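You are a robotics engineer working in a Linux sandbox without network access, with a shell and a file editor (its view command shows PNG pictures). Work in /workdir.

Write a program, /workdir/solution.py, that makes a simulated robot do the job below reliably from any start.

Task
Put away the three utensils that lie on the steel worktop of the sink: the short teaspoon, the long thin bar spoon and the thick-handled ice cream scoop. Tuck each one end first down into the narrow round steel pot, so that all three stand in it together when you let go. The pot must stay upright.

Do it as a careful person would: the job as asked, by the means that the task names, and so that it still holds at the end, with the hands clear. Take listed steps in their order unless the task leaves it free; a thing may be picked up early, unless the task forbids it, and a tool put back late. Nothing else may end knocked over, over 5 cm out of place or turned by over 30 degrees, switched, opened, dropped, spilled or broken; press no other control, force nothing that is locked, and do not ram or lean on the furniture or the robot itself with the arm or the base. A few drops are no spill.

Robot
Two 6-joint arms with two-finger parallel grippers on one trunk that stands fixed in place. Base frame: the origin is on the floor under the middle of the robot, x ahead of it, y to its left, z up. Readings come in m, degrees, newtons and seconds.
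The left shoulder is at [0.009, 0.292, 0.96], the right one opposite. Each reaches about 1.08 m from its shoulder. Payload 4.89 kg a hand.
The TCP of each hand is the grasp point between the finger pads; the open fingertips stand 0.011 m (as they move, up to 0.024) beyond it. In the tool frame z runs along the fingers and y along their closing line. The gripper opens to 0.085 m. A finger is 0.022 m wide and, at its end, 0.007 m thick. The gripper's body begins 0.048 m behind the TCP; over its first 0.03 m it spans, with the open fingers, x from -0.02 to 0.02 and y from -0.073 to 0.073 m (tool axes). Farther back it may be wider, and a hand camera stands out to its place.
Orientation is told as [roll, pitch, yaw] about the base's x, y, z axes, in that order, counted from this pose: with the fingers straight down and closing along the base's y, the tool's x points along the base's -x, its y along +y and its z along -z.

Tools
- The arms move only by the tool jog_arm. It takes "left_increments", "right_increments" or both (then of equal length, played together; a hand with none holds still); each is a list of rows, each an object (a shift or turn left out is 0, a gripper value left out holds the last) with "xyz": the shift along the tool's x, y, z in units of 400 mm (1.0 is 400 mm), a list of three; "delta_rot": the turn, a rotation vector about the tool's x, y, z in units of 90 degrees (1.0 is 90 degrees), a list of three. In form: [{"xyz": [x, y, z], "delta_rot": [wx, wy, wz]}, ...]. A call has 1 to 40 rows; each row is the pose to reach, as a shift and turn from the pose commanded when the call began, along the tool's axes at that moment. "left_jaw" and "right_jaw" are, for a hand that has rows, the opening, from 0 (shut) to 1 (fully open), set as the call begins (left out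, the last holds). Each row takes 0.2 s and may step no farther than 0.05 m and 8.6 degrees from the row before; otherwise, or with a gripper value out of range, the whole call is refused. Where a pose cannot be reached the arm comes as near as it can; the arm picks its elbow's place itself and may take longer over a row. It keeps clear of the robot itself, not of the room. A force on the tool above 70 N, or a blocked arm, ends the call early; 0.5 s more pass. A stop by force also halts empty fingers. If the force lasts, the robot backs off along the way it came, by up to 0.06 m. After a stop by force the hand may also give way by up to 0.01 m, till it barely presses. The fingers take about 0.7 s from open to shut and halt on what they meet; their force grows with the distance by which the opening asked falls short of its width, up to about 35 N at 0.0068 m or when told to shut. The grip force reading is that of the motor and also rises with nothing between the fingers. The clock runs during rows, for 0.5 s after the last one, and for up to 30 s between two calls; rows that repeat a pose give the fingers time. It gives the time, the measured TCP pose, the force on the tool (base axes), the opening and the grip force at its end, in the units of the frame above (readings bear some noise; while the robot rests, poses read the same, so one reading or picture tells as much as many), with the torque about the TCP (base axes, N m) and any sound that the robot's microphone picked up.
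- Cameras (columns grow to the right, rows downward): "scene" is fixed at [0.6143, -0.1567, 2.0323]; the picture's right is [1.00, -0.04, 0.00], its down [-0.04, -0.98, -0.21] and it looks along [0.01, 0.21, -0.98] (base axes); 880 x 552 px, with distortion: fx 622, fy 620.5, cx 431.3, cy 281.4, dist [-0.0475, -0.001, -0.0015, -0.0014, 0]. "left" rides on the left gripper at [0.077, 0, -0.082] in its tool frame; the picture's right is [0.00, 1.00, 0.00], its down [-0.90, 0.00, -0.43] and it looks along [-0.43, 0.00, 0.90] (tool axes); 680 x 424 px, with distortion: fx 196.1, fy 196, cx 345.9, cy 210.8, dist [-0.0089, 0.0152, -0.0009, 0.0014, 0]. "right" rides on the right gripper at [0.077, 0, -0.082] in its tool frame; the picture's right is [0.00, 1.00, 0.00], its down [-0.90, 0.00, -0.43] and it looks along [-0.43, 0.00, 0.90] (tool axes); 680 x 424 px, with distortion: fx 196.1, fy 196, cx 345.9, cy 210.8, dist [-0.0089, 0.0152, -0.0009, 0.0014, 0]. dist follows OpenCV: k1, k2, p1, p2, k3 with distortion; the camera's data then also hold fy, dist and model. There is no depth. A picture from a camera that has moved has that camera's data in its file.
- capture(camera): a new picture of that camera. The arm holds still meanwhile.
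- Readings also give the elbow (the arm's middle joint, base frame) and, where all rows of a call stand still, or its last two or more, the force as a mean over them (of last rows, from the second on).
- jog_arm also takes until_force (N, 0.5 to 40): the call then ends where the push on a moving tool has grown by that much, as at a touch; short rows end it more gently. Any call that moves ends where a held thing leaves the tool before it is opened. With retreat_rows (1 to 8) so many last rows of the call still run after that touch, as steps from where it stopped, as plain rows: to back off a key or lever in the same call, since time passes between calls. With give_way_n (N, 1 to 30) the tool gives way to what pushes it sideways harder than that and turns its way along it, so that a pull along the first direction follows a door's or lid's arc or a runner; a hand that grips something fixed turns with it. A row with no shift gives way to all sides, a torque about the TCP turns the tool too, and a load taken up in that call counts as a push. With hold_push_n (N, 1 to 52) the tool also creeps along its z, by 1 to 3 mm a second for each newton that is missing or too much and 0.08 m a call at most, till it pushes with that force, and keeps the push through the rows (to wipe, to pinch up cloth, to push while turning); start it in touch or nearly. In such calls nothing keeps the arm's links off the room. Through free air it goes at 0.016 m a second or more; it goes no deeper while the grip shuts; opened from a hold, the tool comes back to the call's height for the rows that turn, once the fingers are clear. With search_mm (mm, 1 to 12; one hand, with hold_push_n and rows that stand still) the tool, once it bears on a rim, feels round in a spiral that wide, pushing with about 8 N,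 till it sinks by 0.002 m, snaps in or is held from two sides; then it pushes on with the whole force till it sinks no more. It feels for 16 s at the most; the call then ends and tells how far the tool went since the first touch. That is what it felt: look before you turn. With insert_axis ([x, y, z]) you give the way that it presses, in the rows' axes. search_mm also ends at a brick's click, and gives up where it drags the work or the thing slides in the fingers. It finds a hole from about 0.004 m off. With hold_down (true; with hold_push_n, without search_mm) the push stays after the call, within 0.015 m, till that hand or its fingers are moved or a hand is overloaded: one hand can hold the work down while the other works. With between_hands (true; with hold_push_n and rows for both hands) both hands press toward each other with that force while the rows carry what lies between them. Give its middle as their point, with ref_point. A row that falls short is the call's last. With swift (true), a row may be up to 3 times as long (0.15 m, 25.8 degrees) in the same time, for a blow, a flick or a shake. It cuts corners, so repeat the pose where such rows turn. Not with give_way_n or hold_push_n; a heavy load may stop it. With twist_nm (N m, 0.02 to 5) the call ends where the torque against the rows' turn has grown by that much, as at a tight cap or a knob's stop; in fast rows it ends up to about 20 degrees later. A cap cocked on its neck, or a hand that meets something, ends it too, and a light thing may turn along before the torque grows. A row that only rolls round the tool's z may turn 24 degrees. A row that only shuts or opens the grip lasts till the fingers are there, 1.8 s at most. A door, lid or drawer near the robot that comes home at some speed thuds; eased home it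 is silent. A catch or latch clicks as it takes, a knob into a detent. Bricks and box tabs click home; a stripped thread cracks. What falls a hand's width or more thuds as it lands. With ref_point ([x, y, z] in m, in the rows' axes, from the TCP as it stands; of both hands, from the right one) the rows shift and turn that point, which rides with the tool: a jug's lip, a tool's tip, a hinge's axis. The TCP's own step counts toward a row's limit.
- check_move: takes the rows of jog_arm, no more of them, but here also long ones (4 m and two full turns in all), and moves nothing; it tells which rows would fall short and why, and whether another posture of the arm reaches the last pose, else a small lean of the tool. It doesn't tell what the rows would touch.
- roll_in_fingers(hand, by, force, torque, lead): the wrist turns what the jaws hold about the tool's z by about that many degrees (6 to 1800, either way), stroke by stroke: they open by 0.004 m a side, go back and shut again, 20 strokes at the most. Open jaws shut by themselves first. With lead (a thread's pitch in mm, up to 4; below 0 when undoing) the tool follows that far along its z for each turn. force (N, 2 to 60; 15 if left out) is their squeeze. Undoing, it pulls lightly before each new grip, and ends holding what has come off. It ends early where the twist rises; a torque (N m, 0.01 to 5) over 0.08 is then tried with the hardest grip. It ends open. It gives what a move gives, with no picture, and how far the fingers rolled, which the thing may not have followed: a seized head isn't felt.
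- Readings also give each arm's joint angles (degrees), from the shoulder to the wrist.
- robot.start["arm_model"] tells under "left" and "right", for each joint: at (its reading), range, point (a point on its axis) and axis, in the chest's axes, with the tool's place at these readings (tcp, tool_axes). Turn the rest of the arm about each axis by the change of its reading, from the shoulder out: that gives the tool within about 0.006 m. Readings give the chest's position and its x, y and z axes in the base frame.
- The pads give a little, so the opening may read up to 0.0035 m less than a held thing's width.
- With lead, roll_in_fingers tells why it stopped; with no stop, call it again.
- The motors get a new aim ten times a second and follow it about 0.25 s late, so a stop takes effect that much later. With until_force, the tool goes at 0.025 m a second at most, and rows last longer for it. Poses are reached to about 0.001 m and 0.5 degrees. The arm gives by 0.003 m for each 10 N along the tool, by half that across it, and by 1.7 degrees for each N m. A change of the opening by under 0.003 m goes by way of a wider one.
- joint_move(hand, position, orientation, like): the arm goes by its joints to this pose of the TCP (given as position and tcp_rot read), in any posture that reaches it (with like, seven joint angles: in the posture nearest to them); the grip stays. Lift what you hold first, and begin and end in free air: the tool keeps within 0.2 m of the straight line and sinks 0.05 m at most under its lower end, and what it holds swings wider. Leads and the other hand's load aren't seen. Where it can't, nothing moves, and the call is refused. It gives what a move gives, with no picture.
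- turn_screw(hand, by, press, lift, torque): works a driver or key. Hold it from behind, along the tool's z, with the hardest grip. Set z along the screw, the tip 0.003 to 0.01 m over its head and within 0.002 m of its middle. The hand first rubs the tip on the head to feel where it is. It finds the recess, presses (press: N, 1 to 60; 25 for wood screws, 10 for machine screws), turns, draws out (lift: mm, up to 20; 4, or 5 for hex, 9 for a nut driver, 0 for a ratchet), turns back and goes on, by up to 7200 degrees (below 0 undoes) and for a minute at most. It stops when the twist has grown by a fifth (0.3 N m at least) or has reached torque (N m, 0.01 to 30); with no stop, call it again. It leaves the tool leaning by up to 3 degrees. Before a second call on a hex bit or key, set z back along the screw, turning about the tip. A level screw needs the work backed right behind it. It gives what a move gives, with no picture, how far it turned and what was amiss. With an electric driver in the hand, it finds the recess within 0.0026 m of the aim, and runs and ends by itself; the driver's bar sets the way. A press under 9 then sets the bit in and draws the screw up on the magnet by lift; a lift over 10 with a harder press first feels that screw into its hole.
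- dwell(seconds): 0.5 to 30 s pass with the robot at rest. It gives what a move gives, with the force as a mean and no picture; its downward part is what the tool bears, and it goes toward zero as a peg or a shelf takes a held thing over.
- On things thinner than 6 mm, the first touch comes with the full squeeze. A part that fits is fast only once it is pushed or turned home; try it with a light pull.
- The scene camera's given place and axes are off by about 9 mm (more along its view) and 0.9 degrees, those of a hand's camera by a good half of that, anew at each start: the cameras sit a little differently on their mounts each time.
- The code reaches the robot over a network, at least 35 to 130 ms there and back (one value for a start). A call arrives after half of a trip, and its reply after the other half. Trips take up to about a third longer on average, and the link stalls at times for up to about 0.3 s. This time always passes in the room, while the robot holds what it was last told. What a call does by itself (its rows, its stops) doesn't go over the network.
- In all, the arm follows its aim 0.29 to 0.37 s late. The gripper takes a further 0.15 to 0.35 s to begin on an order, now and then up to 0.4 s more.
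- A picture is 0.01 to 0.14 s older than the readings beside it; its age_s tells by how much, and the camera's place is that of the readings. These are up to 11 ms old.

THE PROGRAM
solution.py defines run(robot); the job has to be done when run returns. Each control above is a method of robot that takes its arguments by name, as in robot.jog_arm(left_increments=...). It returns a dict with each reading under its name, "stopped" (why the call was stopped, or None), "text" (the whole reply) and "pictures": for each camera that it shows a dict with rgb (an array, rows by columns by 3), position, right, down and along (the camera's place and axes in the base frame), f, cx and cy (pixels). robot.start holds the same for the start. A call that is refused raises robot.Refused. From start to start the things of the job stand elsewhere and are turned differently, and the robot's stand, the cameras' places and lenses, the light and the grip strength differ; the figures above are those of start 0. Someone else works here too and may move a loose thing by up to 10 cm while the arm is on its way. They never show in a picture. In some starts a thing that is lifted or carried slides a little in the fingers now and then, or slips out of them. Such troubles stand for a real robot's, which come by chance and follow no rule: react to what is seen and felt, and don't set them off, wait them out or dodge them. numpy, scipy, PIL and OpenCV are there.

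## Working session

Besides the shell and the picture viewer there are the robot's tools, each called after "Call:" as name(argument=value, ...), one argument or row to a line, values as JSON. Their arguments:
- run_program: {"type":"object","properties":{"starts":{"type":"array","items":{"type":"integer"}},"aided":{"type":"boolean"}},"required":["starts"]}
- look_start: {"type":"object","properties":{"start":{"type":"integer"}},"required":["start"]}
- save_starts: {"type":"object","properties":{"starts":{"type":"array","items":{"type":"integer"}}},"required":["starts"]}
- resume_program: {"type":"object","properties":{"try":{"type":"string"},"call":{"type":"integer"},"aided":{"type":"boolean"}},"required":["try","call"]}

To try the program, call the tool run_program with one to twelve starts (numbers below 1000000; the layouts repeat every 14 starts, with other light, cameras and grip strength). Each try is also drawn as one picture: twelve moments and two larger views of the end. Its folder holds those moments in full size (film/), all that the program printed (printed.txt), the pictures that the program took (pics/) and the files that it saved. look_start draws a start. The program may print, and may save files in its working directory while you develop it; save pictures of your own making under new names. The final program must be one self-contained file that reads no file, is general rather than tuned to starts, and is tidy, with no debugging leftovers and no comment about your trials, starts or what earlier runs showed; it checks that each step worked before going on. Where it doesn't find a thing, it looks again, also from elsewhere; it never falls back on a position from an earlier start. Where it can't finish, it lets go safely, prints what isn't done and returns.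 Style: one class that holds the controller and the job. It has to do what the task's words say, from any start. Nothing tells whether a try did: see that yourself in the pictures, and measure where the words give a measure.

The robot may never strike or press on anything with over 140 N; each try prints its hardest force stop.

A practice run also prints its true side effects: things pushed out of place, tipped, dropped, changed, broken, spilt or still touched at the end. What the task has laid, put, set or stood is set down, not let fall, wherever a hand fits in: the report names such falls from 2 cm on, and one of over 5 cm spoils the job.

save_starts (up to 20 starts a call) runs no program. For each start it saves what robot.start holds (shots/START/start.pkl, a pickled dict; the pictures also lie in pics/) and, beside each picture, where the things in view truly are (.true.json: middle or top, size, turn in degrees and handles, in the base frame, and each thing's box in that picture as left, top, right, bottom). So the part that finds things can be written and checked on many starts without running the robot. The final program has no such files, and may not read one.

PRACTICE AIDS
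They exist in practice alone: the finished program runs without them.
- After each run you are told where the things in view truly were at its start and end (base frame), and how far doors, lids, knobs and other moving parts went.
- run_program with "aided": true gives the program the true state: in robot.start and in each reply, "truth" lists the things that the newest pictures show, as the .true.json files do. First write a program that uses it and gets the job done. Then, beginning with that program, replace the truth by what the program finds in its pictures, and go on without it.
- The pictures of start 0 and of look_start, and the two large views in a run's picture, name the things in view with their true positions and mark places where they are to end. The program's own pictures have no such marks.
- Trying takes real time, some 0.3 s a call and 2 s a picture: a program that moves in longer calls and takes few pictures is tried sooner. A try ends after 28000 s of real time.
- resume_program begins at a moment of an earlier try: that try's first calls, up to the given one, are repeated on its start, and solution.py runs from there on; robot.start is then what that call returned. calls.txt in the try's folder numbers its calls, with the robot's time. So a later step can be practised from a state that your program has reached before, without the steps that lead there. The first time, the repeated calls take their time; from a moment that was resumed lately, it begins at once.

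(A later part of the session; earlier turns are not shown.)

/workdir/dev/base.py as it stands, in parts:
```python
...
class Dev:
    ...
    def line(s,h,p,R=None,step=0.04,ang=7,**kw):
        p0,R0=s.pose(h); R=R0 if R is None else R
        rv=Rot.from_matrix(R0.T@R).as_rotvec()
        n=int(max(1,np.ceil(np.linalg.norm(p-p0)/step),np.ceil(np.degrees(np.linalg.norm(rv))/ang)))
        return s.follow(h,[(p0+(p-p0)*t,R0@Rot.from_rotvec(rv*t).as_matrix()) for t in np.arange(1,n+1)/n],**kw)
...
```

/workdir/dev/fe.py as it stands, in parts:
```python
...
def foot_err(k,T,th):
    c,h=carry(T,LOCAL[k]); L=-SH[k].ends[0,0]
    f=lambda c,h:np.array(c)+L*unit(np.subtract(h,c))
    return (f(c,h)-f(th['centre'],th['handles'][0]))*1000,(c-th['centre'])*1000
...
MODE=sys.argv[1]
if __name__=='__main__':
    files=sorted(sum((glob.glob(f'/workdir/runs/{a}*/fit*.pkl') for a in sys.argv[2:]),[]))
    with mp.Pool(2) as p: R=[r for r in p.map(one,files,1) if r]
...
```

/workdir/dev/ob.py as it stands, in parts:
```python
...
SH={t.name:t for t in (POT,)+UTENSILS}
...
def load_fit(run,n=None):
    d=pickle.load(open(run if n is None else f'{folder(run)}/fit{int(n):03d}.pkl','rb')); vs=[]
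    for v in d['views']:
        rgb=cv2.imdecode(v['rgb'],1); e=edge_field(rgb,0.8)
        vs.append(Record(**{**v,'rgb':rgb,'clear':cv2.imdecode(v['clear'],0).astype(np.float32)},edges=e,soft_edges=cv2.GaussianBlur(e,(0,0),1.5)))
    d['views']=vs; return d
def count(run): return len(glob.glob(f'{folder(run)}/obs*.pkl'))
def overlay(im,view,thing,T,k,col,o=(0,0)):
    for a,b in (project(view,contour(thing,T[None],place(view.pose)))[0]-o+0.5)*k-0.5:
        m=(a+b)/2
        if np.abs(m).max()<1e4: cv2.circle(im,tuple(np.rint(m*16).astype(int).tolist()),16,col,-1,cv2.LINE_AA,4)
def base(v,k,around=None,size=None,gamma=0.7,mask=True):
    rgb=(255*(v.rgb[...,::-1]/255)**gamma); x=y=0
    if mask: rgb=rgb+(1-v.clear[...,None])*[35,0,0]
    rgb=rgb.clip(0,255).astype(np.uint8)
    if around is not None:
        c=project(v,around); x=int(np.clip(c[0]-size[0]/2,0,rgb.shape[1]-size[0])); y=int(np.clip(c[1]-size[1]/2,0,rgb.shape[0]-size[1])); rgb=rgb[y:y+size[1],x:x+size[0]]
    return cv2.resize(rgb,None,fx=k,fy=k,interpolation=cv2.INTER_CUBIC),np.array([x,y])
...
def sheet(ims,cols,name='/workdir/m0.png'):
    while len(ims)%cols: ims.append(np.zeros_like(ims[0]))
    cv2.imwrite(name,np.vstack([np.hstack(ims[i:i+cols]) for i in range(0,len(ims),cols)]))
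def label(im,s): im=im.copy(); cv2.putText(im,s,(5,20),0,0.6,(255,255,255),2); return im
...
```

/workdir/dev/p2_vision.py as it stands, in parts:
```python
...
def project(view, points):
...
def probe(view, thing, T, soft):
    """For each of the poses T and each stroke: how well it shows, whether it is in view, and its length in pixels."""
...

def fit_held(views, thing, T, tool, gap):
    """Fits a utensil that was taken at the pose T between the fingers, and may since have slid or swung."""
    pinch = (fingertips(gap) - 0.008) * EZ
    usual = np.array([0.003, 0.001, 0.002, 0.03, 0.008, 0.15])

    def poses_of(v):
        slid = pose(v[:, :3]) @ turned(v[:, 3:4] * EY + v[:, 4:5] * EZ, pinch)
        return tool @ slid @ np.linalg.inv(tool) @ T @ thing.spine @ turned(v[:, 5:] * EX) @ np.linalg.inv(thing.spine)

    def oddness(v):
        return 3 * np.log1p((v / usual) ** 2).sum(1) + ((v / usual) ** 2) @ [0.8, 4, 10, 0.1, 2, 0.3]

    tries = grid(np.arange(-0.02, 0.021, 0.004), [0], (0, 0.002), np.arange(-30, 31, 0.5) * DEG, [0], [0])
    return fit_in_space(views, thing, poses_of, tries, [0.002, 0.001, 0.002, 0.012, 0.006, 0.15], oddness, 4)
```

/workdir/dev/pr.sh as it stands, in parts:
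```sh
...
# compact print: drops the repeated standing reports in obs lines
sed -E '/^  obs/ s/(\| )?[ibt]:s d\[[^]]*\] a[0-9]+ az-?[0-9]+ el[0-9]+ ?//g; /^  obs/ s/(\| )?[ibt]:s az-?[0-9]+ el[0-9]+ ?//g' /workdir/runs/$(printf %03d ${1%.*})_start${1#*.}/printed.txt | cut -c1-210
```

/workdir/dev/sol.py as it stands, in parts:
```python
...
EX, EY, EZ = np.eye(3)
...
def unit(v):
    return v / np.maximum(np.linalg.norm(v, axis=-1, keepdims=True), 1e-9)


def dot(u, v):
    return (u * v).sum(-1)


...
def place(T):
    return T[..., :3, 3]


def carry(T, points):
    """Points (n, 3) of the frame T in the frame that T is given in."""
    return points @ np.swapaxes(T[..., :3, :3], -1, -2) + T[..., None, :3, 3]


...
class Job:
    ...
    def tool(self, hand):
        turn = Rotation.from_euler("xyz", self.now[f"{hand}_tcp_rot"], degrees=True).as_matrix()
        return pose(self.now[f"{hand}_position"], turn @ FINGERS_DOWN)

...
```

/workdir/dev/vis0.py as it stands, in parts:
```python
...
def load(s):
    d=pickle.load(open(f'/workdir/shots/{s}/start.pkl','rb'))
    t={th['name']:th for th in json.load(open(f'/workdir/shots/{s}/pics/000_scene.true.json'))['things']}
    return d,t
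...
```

```bash
cd /workdir/dev; cat > t24.py <<'E'
from ob import *
ims=[]
for a in sys.argv[1:]:
    run,n=a.split(':'); d=load_fit(run,n); th=SH[d['name']]; T=d['args'][0]; tool=d['args'][1]
    v=d['views'][1]; im,o=base(v,2,place(tool)+tool[:3,0]*0.03,(130,400),mask=False); 
    P=project(v,carry(T,np.array([[th.outline[...,0].min(),0,0.002],[th.outline[...,0].max(),0,0.012]])))
    for p in (P-o+.5)*2: cv2.line(im,(int(p[0])+25,int(p[1])),(int(p[0])+60,int(p[1])),(255,0,255),1)
    ims.append(label(im,a))
sheet(ims,len(ims))
E
python t24.py 12.1:11 12.4:9 12.6:7 12.7:11 11.12:11 10.5:10 11.3:7
```

```text
(no output)
```

View /workdir/m0.png

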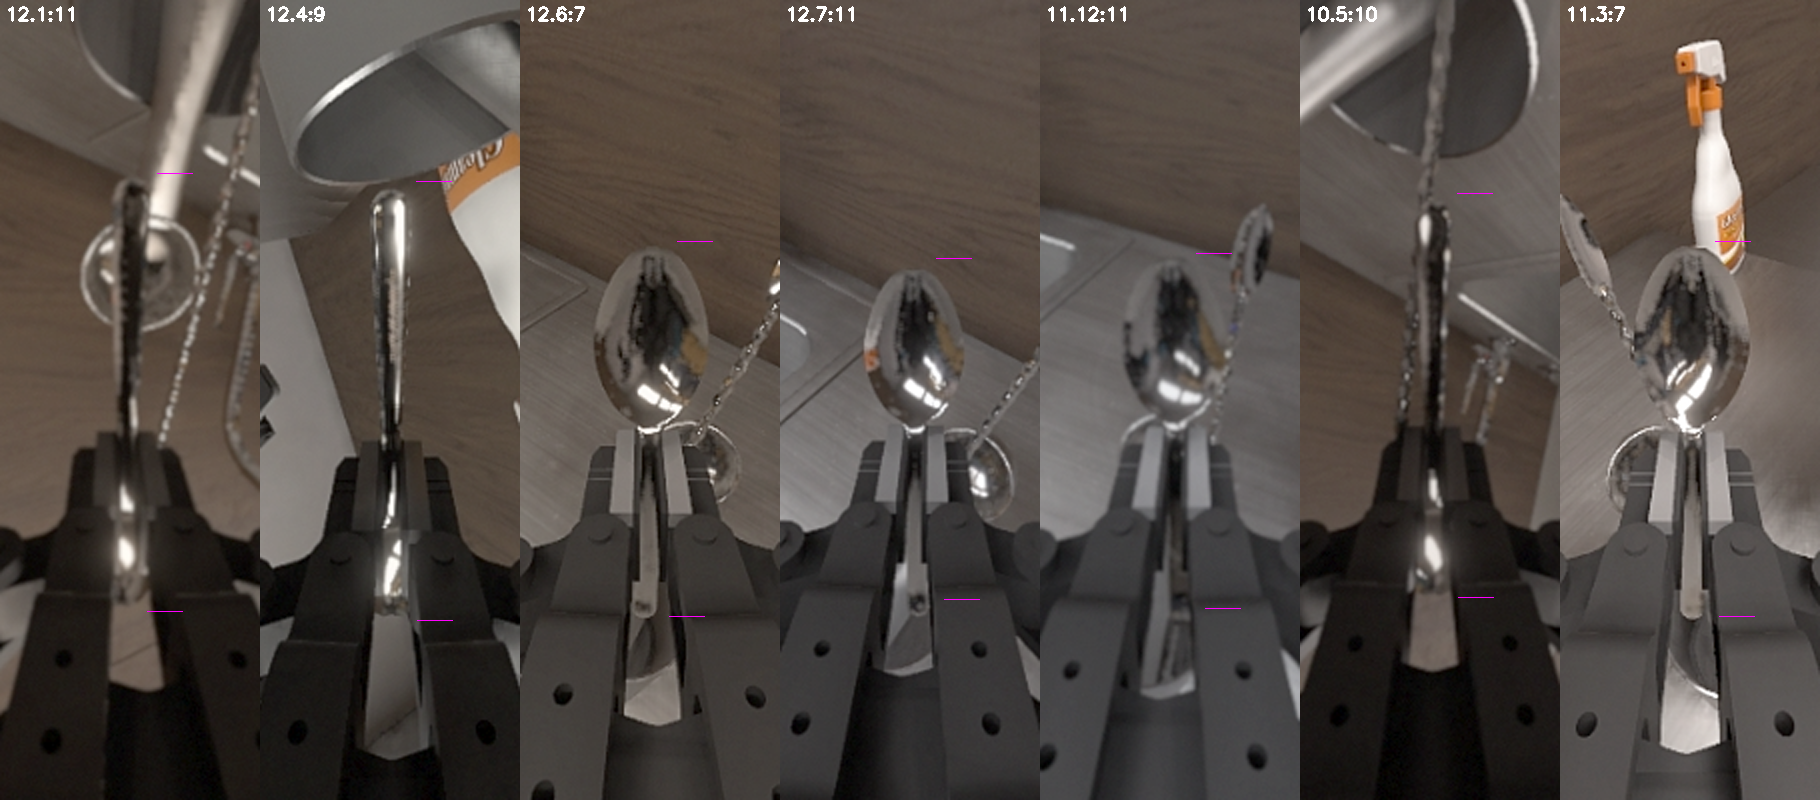

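```bash
cd /workdir/dev; cat > t25.py <<'E'
from ob import *
ims=[]
for a in sys.argv[2:]:
    run,n=a.split(':'); d=load_fit(run,n); th=SH[d['name']]; T=d['args'][0]; tool=d['args'][1]
    v=d['views'][int(sys.argv[1])]
    k,size,c=(4,(75,230),place(tool)+tool[:3,0]*0.022+tool[:3,2]*0.012) if sys.argv[1]=='1' else (5,(90,170),place(T))
    im,o=base(v,k,c,size,mask=False); overlay(im,v,th,T,k,(0,255,0),o)
    ims.append(label(im,a))
sheet(ims,len(ims))
E
python t25.py 1 12.1:11 12.4:9 12.6:7 12.7:11 10.5:10 11.3:7; cp ../m0.png ../m1.png; python t25.py 0 12.4:9 12.1:11 12.7:11 12.6:7; python -c "
import json
for t in json.load(open('/workdir/shots/0/pics/000_scene.true.json'))['things']: print(t)"
```

```text
{'name': 'ice cream scoop', 'centre': [0.874, -0.265, 0.923], 'size': [0.19, 0.048, 0.026], 'yaw': -179.0, 'tilt': 0, 'foot_top_z': [0.91, 0.936], 'handles': [[0.917, -0.264, 0.923]], 'box': [537, 471, 647, 500]}
{'name': 'steel spoon pot', 'centre': [0.846, -0.108, 0.96], 'size': [0.072, 0.072, 0.1], 'yaw': -103.0, 'tilt': 0, 'foot_top_z': [0.91, 1.01], 'box': [547, 367, 602, 412]}
{'name': 'teaspoon', 'centre': [0.753, 0.303, 0.917], 'size': [0.14, 0.029, 0.014], 'yaw': 127.0, 'tilt': 0, 'foot_top_z': [0.91, 0.924], 'handles': [[0.765, 0.287, 0.917]], 'box': [477, 147, 526, 204]}
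{'name': 'bar spoon', 'centre': [0.738, -0.04, 0.914], 'size': [0.29, 0.024, 0.007], 'yaw': 104.0, 'tilt': 0, 'foot_top_z': [0.91, 0.917], 'handles': [[0.749, -0.082, 0.913]], 'box': [477, 280, 533, 435]}
```

View /workdir/m1.png

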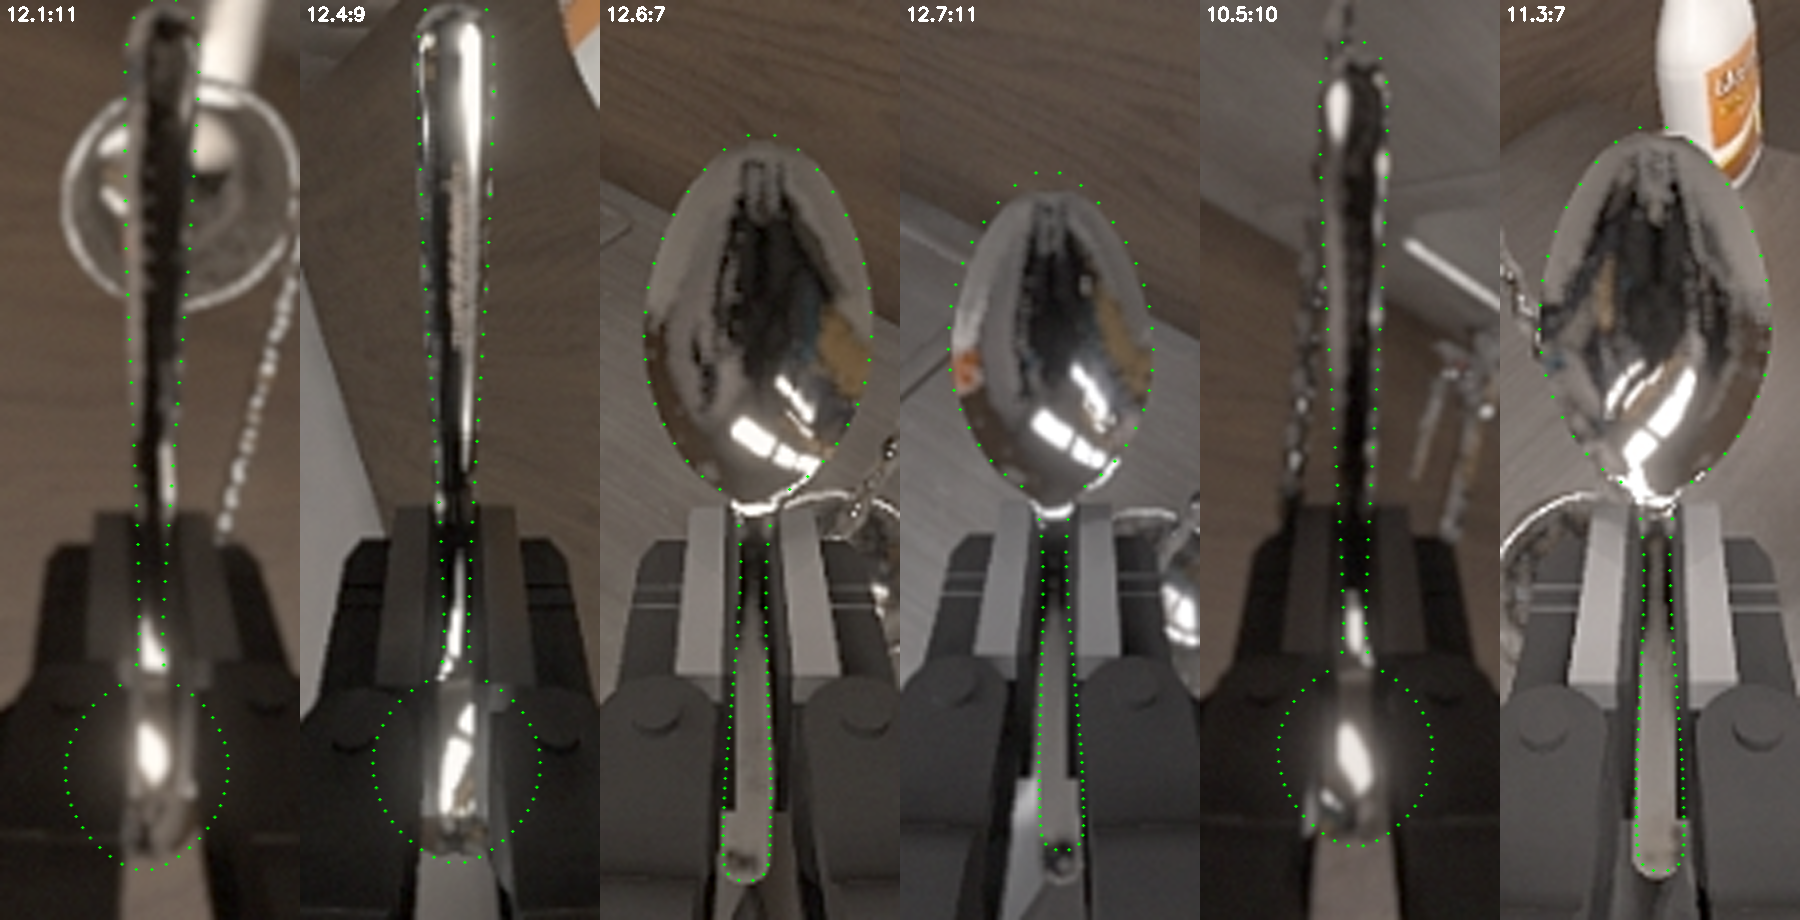

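View /workdir/m0.png

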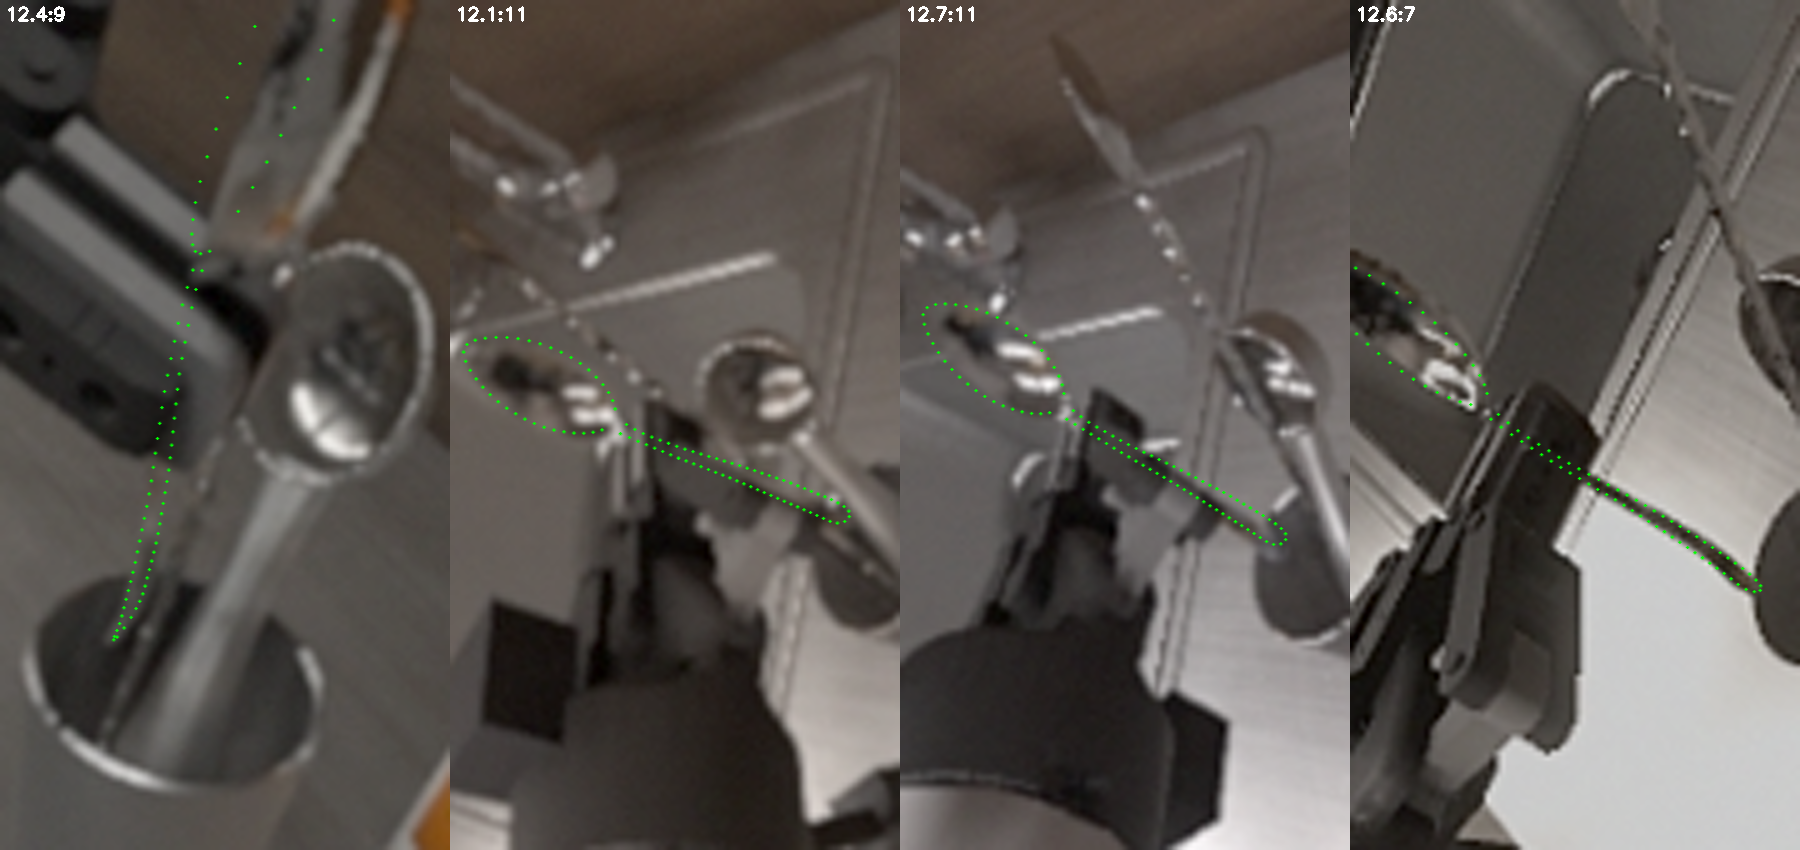

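```bash
cd /workdir/dev; cat > t26.py <<'E'
# held fits: own-view weight and pooling
from ob import *
import multiprocessing as mp, os
sys.argv=['fe','held']
from fe import foot_err
cv2.setNumThreads(1)
def evidence(views, thing, T, soft=False):
    counts = []
    for view in views:
        found, clear, length = probe(view, thing, T, soft)
        weight = clear * np.minimum(length * (1 + thing.twisted), 5)*view.weight
        counts.append((dot(found, weight), weight.sum(1)))
    return np.swapaxes(counts, 0, 1)
sol.evidence=evidence
def one(a):
    run,k=a; ds=[d for d in map(load_fit,sorted(glob.glob(run+'/fit*.pkl'))) if d['kind']=='fit_held' and d['name']==k and k in d['truth']]
    out=[]; pool=[]
    for n,d in enumerate(ds[:5]):
        T,tool,gap=d['args']; pe=(d['views'][0].pot-d['truth']['pot']['centre'])*[1000,1000,0]
        if np.abs(pe).max()>15: continue
        row=[]
        for w,P in CASES:
            d['views'][0].weight=1; d['views'][1].weight=w
            vs=list(d['views'])+[Record(**{**vars(v),'pose':tool@np.linalg.inv(t)@v.pose,'pot':None,'weight':P}) for v,t in pool[-2:] if P]
            r=fit_held(vs,SH[k],T,tool,gap); e=foot_err(k,r.pose,d['truth'][k])[0]-pe
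            row.append((np.linalg.norm(e[:2]),abs(e[2])))
        pool.append((d['views'][0],tool)); out.append((run[14:],k[0],n,row))
    return out
CASES=[(0.5,0),(0.25,0),(0.1,0),(0.25,0.7),(0.5,0.7)]
if __name__=='__main__':
    jobs=[(r,k) for r in sorted(glob.glob('/workdir/runs/01[0-2]*')) for k in SH if k!='pot']
    with mp.Pool(2) as p: R=sum(p.map(one,jobs,1),[])
    for k in 'ibt':
        a=np.array([r[3] for r in R if r[1]==k])
        for i,c in enumerate(CASES): print(k,c,len(a),'xy',np.percentile(a[:,i,0],[50,90,100]),'z',np.percentile(a[:,i,1],[50,90,100]))
    for r in R:
        if np.array(r[3])[:,0].max()>7: print(r[:3],np.array(r[3])[:,0])
E
time python t26.py
```

```text
i (0.5, 0) 22 xy [2.3  3.94 4.2 ] z [0.58 3.32 3.95]
i (0.25, 0) 22 xy [2.31 3.52 4.97] z [0.61 3.06 4.62]
i (0.1, 0) 22 xy [2.45 4.22 7.29] z [ 1.51  9.19 11.84]
i (0.25, 0.7) 22 xy [2.44 3.56 7.63] z [ 1.34  4.13 11.49]
i (0.5, 0.7) 22 xy [2.65 4.   8.75] z [ 0.83  3.02 11.42]
b (0.5, 0) 30 xy [4.01 6.3  7.75] z [ 3.71  6.92 13.71]
b (0.25, 0) 30 xy [3.95 6.08 6.45] z [3.19 5.6  5.86]
b (0.1, 0) 30 xy [3.85 5.95 7.51] z [3.45 5.6  6.56]
b (0.25, 0.7) 30 xy [3.57 6.1  7.27] z [3.31 6.76 9.35]
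b (0.5, 0.7) 30 xy [3.9  6.26 7.75] z [ 3.96  7.74 13.71]
t (0.5, 0) 32 xy [2.67 5.34 5.76] z [1.1  2.54 6.42]
t (0.25, 0) 32 xy [2.54 3.94 5.27] z [1.09 2.61 3.01]
t (0.1, 0) 32 xy [2.49 4.13 5.21] z [1.26 2.59 2.83]
t (0.25, 0.7) 32 xy [2.56 4.   5.27] z [0.99 2.67 4.68]
t (0.5, 0.7) 32 xy [2.71 4.14 5.5 ] z [0.97 2.28 4.99]
('010_start2', 'b', 0) [7.75 5.52 5.31 5.52 7.75]
('011_start1', 'i', 0) [4.01 3.25 7.29 3.25 4.01]
('011_start1', 'i', 1) [0.88 4.97 5.51 7.63 8.75]
('012_start7', 'b', 2) [6.29 6.34 7.51 7.27 6.89]
real	5m15.827s
user	9m9.519s
sys	0m30.734s
```

```bash
cd /workdir/dev; cat > t27.py <<'E'
from ob import *
import re
for run in sorted(sum((glob.glob(f'/workdir/runs/{a}*') for a in sys.argv[1:]),[])):
    tr={}
    for f in sorted(glob.glob(run+'/obs*.pkl')): tr.update(pickle.load(open(f,'rb'))['truth'])
    if 'pot' not in tr: continue
    p=np.array(tr['pot']['centre'])-0.05*EZ; s=run[14:]
    for k in ('ice cream scoop','bar spoon','teaspoon'):
        c,h=np.array(tr[k]['centre']),np.array(tr[k]['handles'][0]); a=unit(c-h); ft=c+SH[k].ends[0,0]*a-p; st=ft+a*(0.1-ft[2])/a[2]
        s+=f" | {k[0]} foot {np.round(ft*1000).astype(int)} rim {np.round(st[:2]*1000).astype(int)}"
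    pl=re.findall(r'plan cost.*',open(run+'/printed.txt').read())
    print(re.sub(r'\[ +','[',re.sub(' +',' ',s)),'\n        ',pl[-1] if pl else '')
E
python t27.py 010 011 012; python ob.py pot 12.1:25 12.1:26 12.1:27 12.1:28 12.7:34 12.7:35 12.6:21 12.6:22
```

```text
010_start2 | i foot [-17 13 16] rim [16 -18] | b foot [29 -10 9] rim [-13 27] | t foot [-28 -2 7] rim [-7 19] 
         plan cost 4.9 lean 18 dir 65 tool az 25 el 17 v [-29, -2, -21, 16, -17, -3] foot z 0.038
010_start5 | i foot [-15 16 17] rim [25 -11] | b foot [-14 -26 9] rim [-12 27] | t foot [-30 -5 22] rim [-1 34] 
         plan cost 2.2 lean 30 dir 79 tool az 32 el 26 v [-24, -15, -16, 23, -17, 3] foot z 0.034
011_start0 | i foot [-16 14 17] rim [24 -13] | b foot [-26 7 8] rim [8 -29] | t foot [-21 24 33] rim [-12 -30] 
         plan cost 3.5 lean 17 dir -53 tool az -62 el 16 v [-24, 14, -13, 0, -18, 3] foot z 0.045
011_start1 | i foot [-20 -13 18] rim [23 14] | b foot [-29 4 7] rim [9 28] | t foot [-161 -114 120] rim [-166 -122] 
         plan cost 3.1 lean 21 dir 64 tool az 39 el 23 v [-10, -25, -1, -6, -8, -9] foot z 0.044
011_start12 | i foot [-22 -5 17] rim [26 11] | b foot [-19 -23 8] rim [27 -11] | t foot [-27 -17 31] rim [8 9] 
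         plan cost 3.8 lean 20 dir 52 tool az 17 el 15 v [-20, -19, -8, -4, -14, -11] foot z 0.048
011_start3 | i foot [-23 3 17] rim [26 -9] | b foot [-24 -14 7] rim [16 -23] | t foot [-13 33 9] rim [8 -5] 
         plan cost 3.3 lean 18 dir -76 tool az -46 el 21 v [-4, 27, 1, 9, -1, 18] foot z 0.044
012_start1 | i foot [-19 -13 18] rim [24 14] | b foot [-27 -2 8] rim [8 29] | t foot [-22 -23 35] rim [8 4] 
         plan cost 3.8 lean 15 dir 78 tool az 34 el 15 v [-1, -28, 3, -13, 1, -16] foot z 0.044
012_start4 | i foot [-20 -12 18] rim [26 13] | b foot [-27 -2 8] rim [14 27] | t foot [-137 53 7] rim [-9223372036854775808 -9223372036854775808] 
         plan cost 3.1 lean 28 dir -112 tool az -61 el 30 v [-18, 21, -28, -4, -17, 7] foot z 0.048
012_start6 | i foot [-23 -3 17] rim [27 2] | b foot [-22 20 8] rim [20 13] | t foot [-22 -27 9] rim [16 -11] 
         plan cost 3.5 lean 16 dir 65 tool az 27 el 17 v [-10, -25, -4, -10, -10, -12] foot z 0.044
012_start7 | i foot [-23 2 17] rim [27 -3] | b foot [-17 26 7] rim [24 9] | t foot [-25 -25 23] rim [7 2] 
         plan cost 3.0 lean 19 dir 52 tool az 32 el 22 v [-15, -22, -3, -6, -5, -15] foot z 0.042/workdir/dev/t27.py:9: RuntimeWarning: divide by zero encountered in divide
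  c,h=np.array(tr[k]['centre']),np.array(tr[k]['handles'][0]); a=unit(c-h); ft=c+SH[k].ends[0,0]*a-p; st=ft+a*(0.1-ft[2])/a[2]
/workdir/dev/t27.py:9: RuntimeWarning: invalid value encountered in divide
  c,h=np.array(tr[k]['centre']),np.array(tr[k]['handles'][0]); a=unit(c-h); ft=c+SH[k].ends[0,0]*a-p; st=ft+a*(0.1-ft[2])/a[2]
/workdir/dev/t27.py:10: RuntimeWarning: invalid value encountered in cast
  s+=f" | {k[0]} foot {np.round(ft*1000).astype(int)} rim {np.round(st[:2]*1000).astype(int)}"
```

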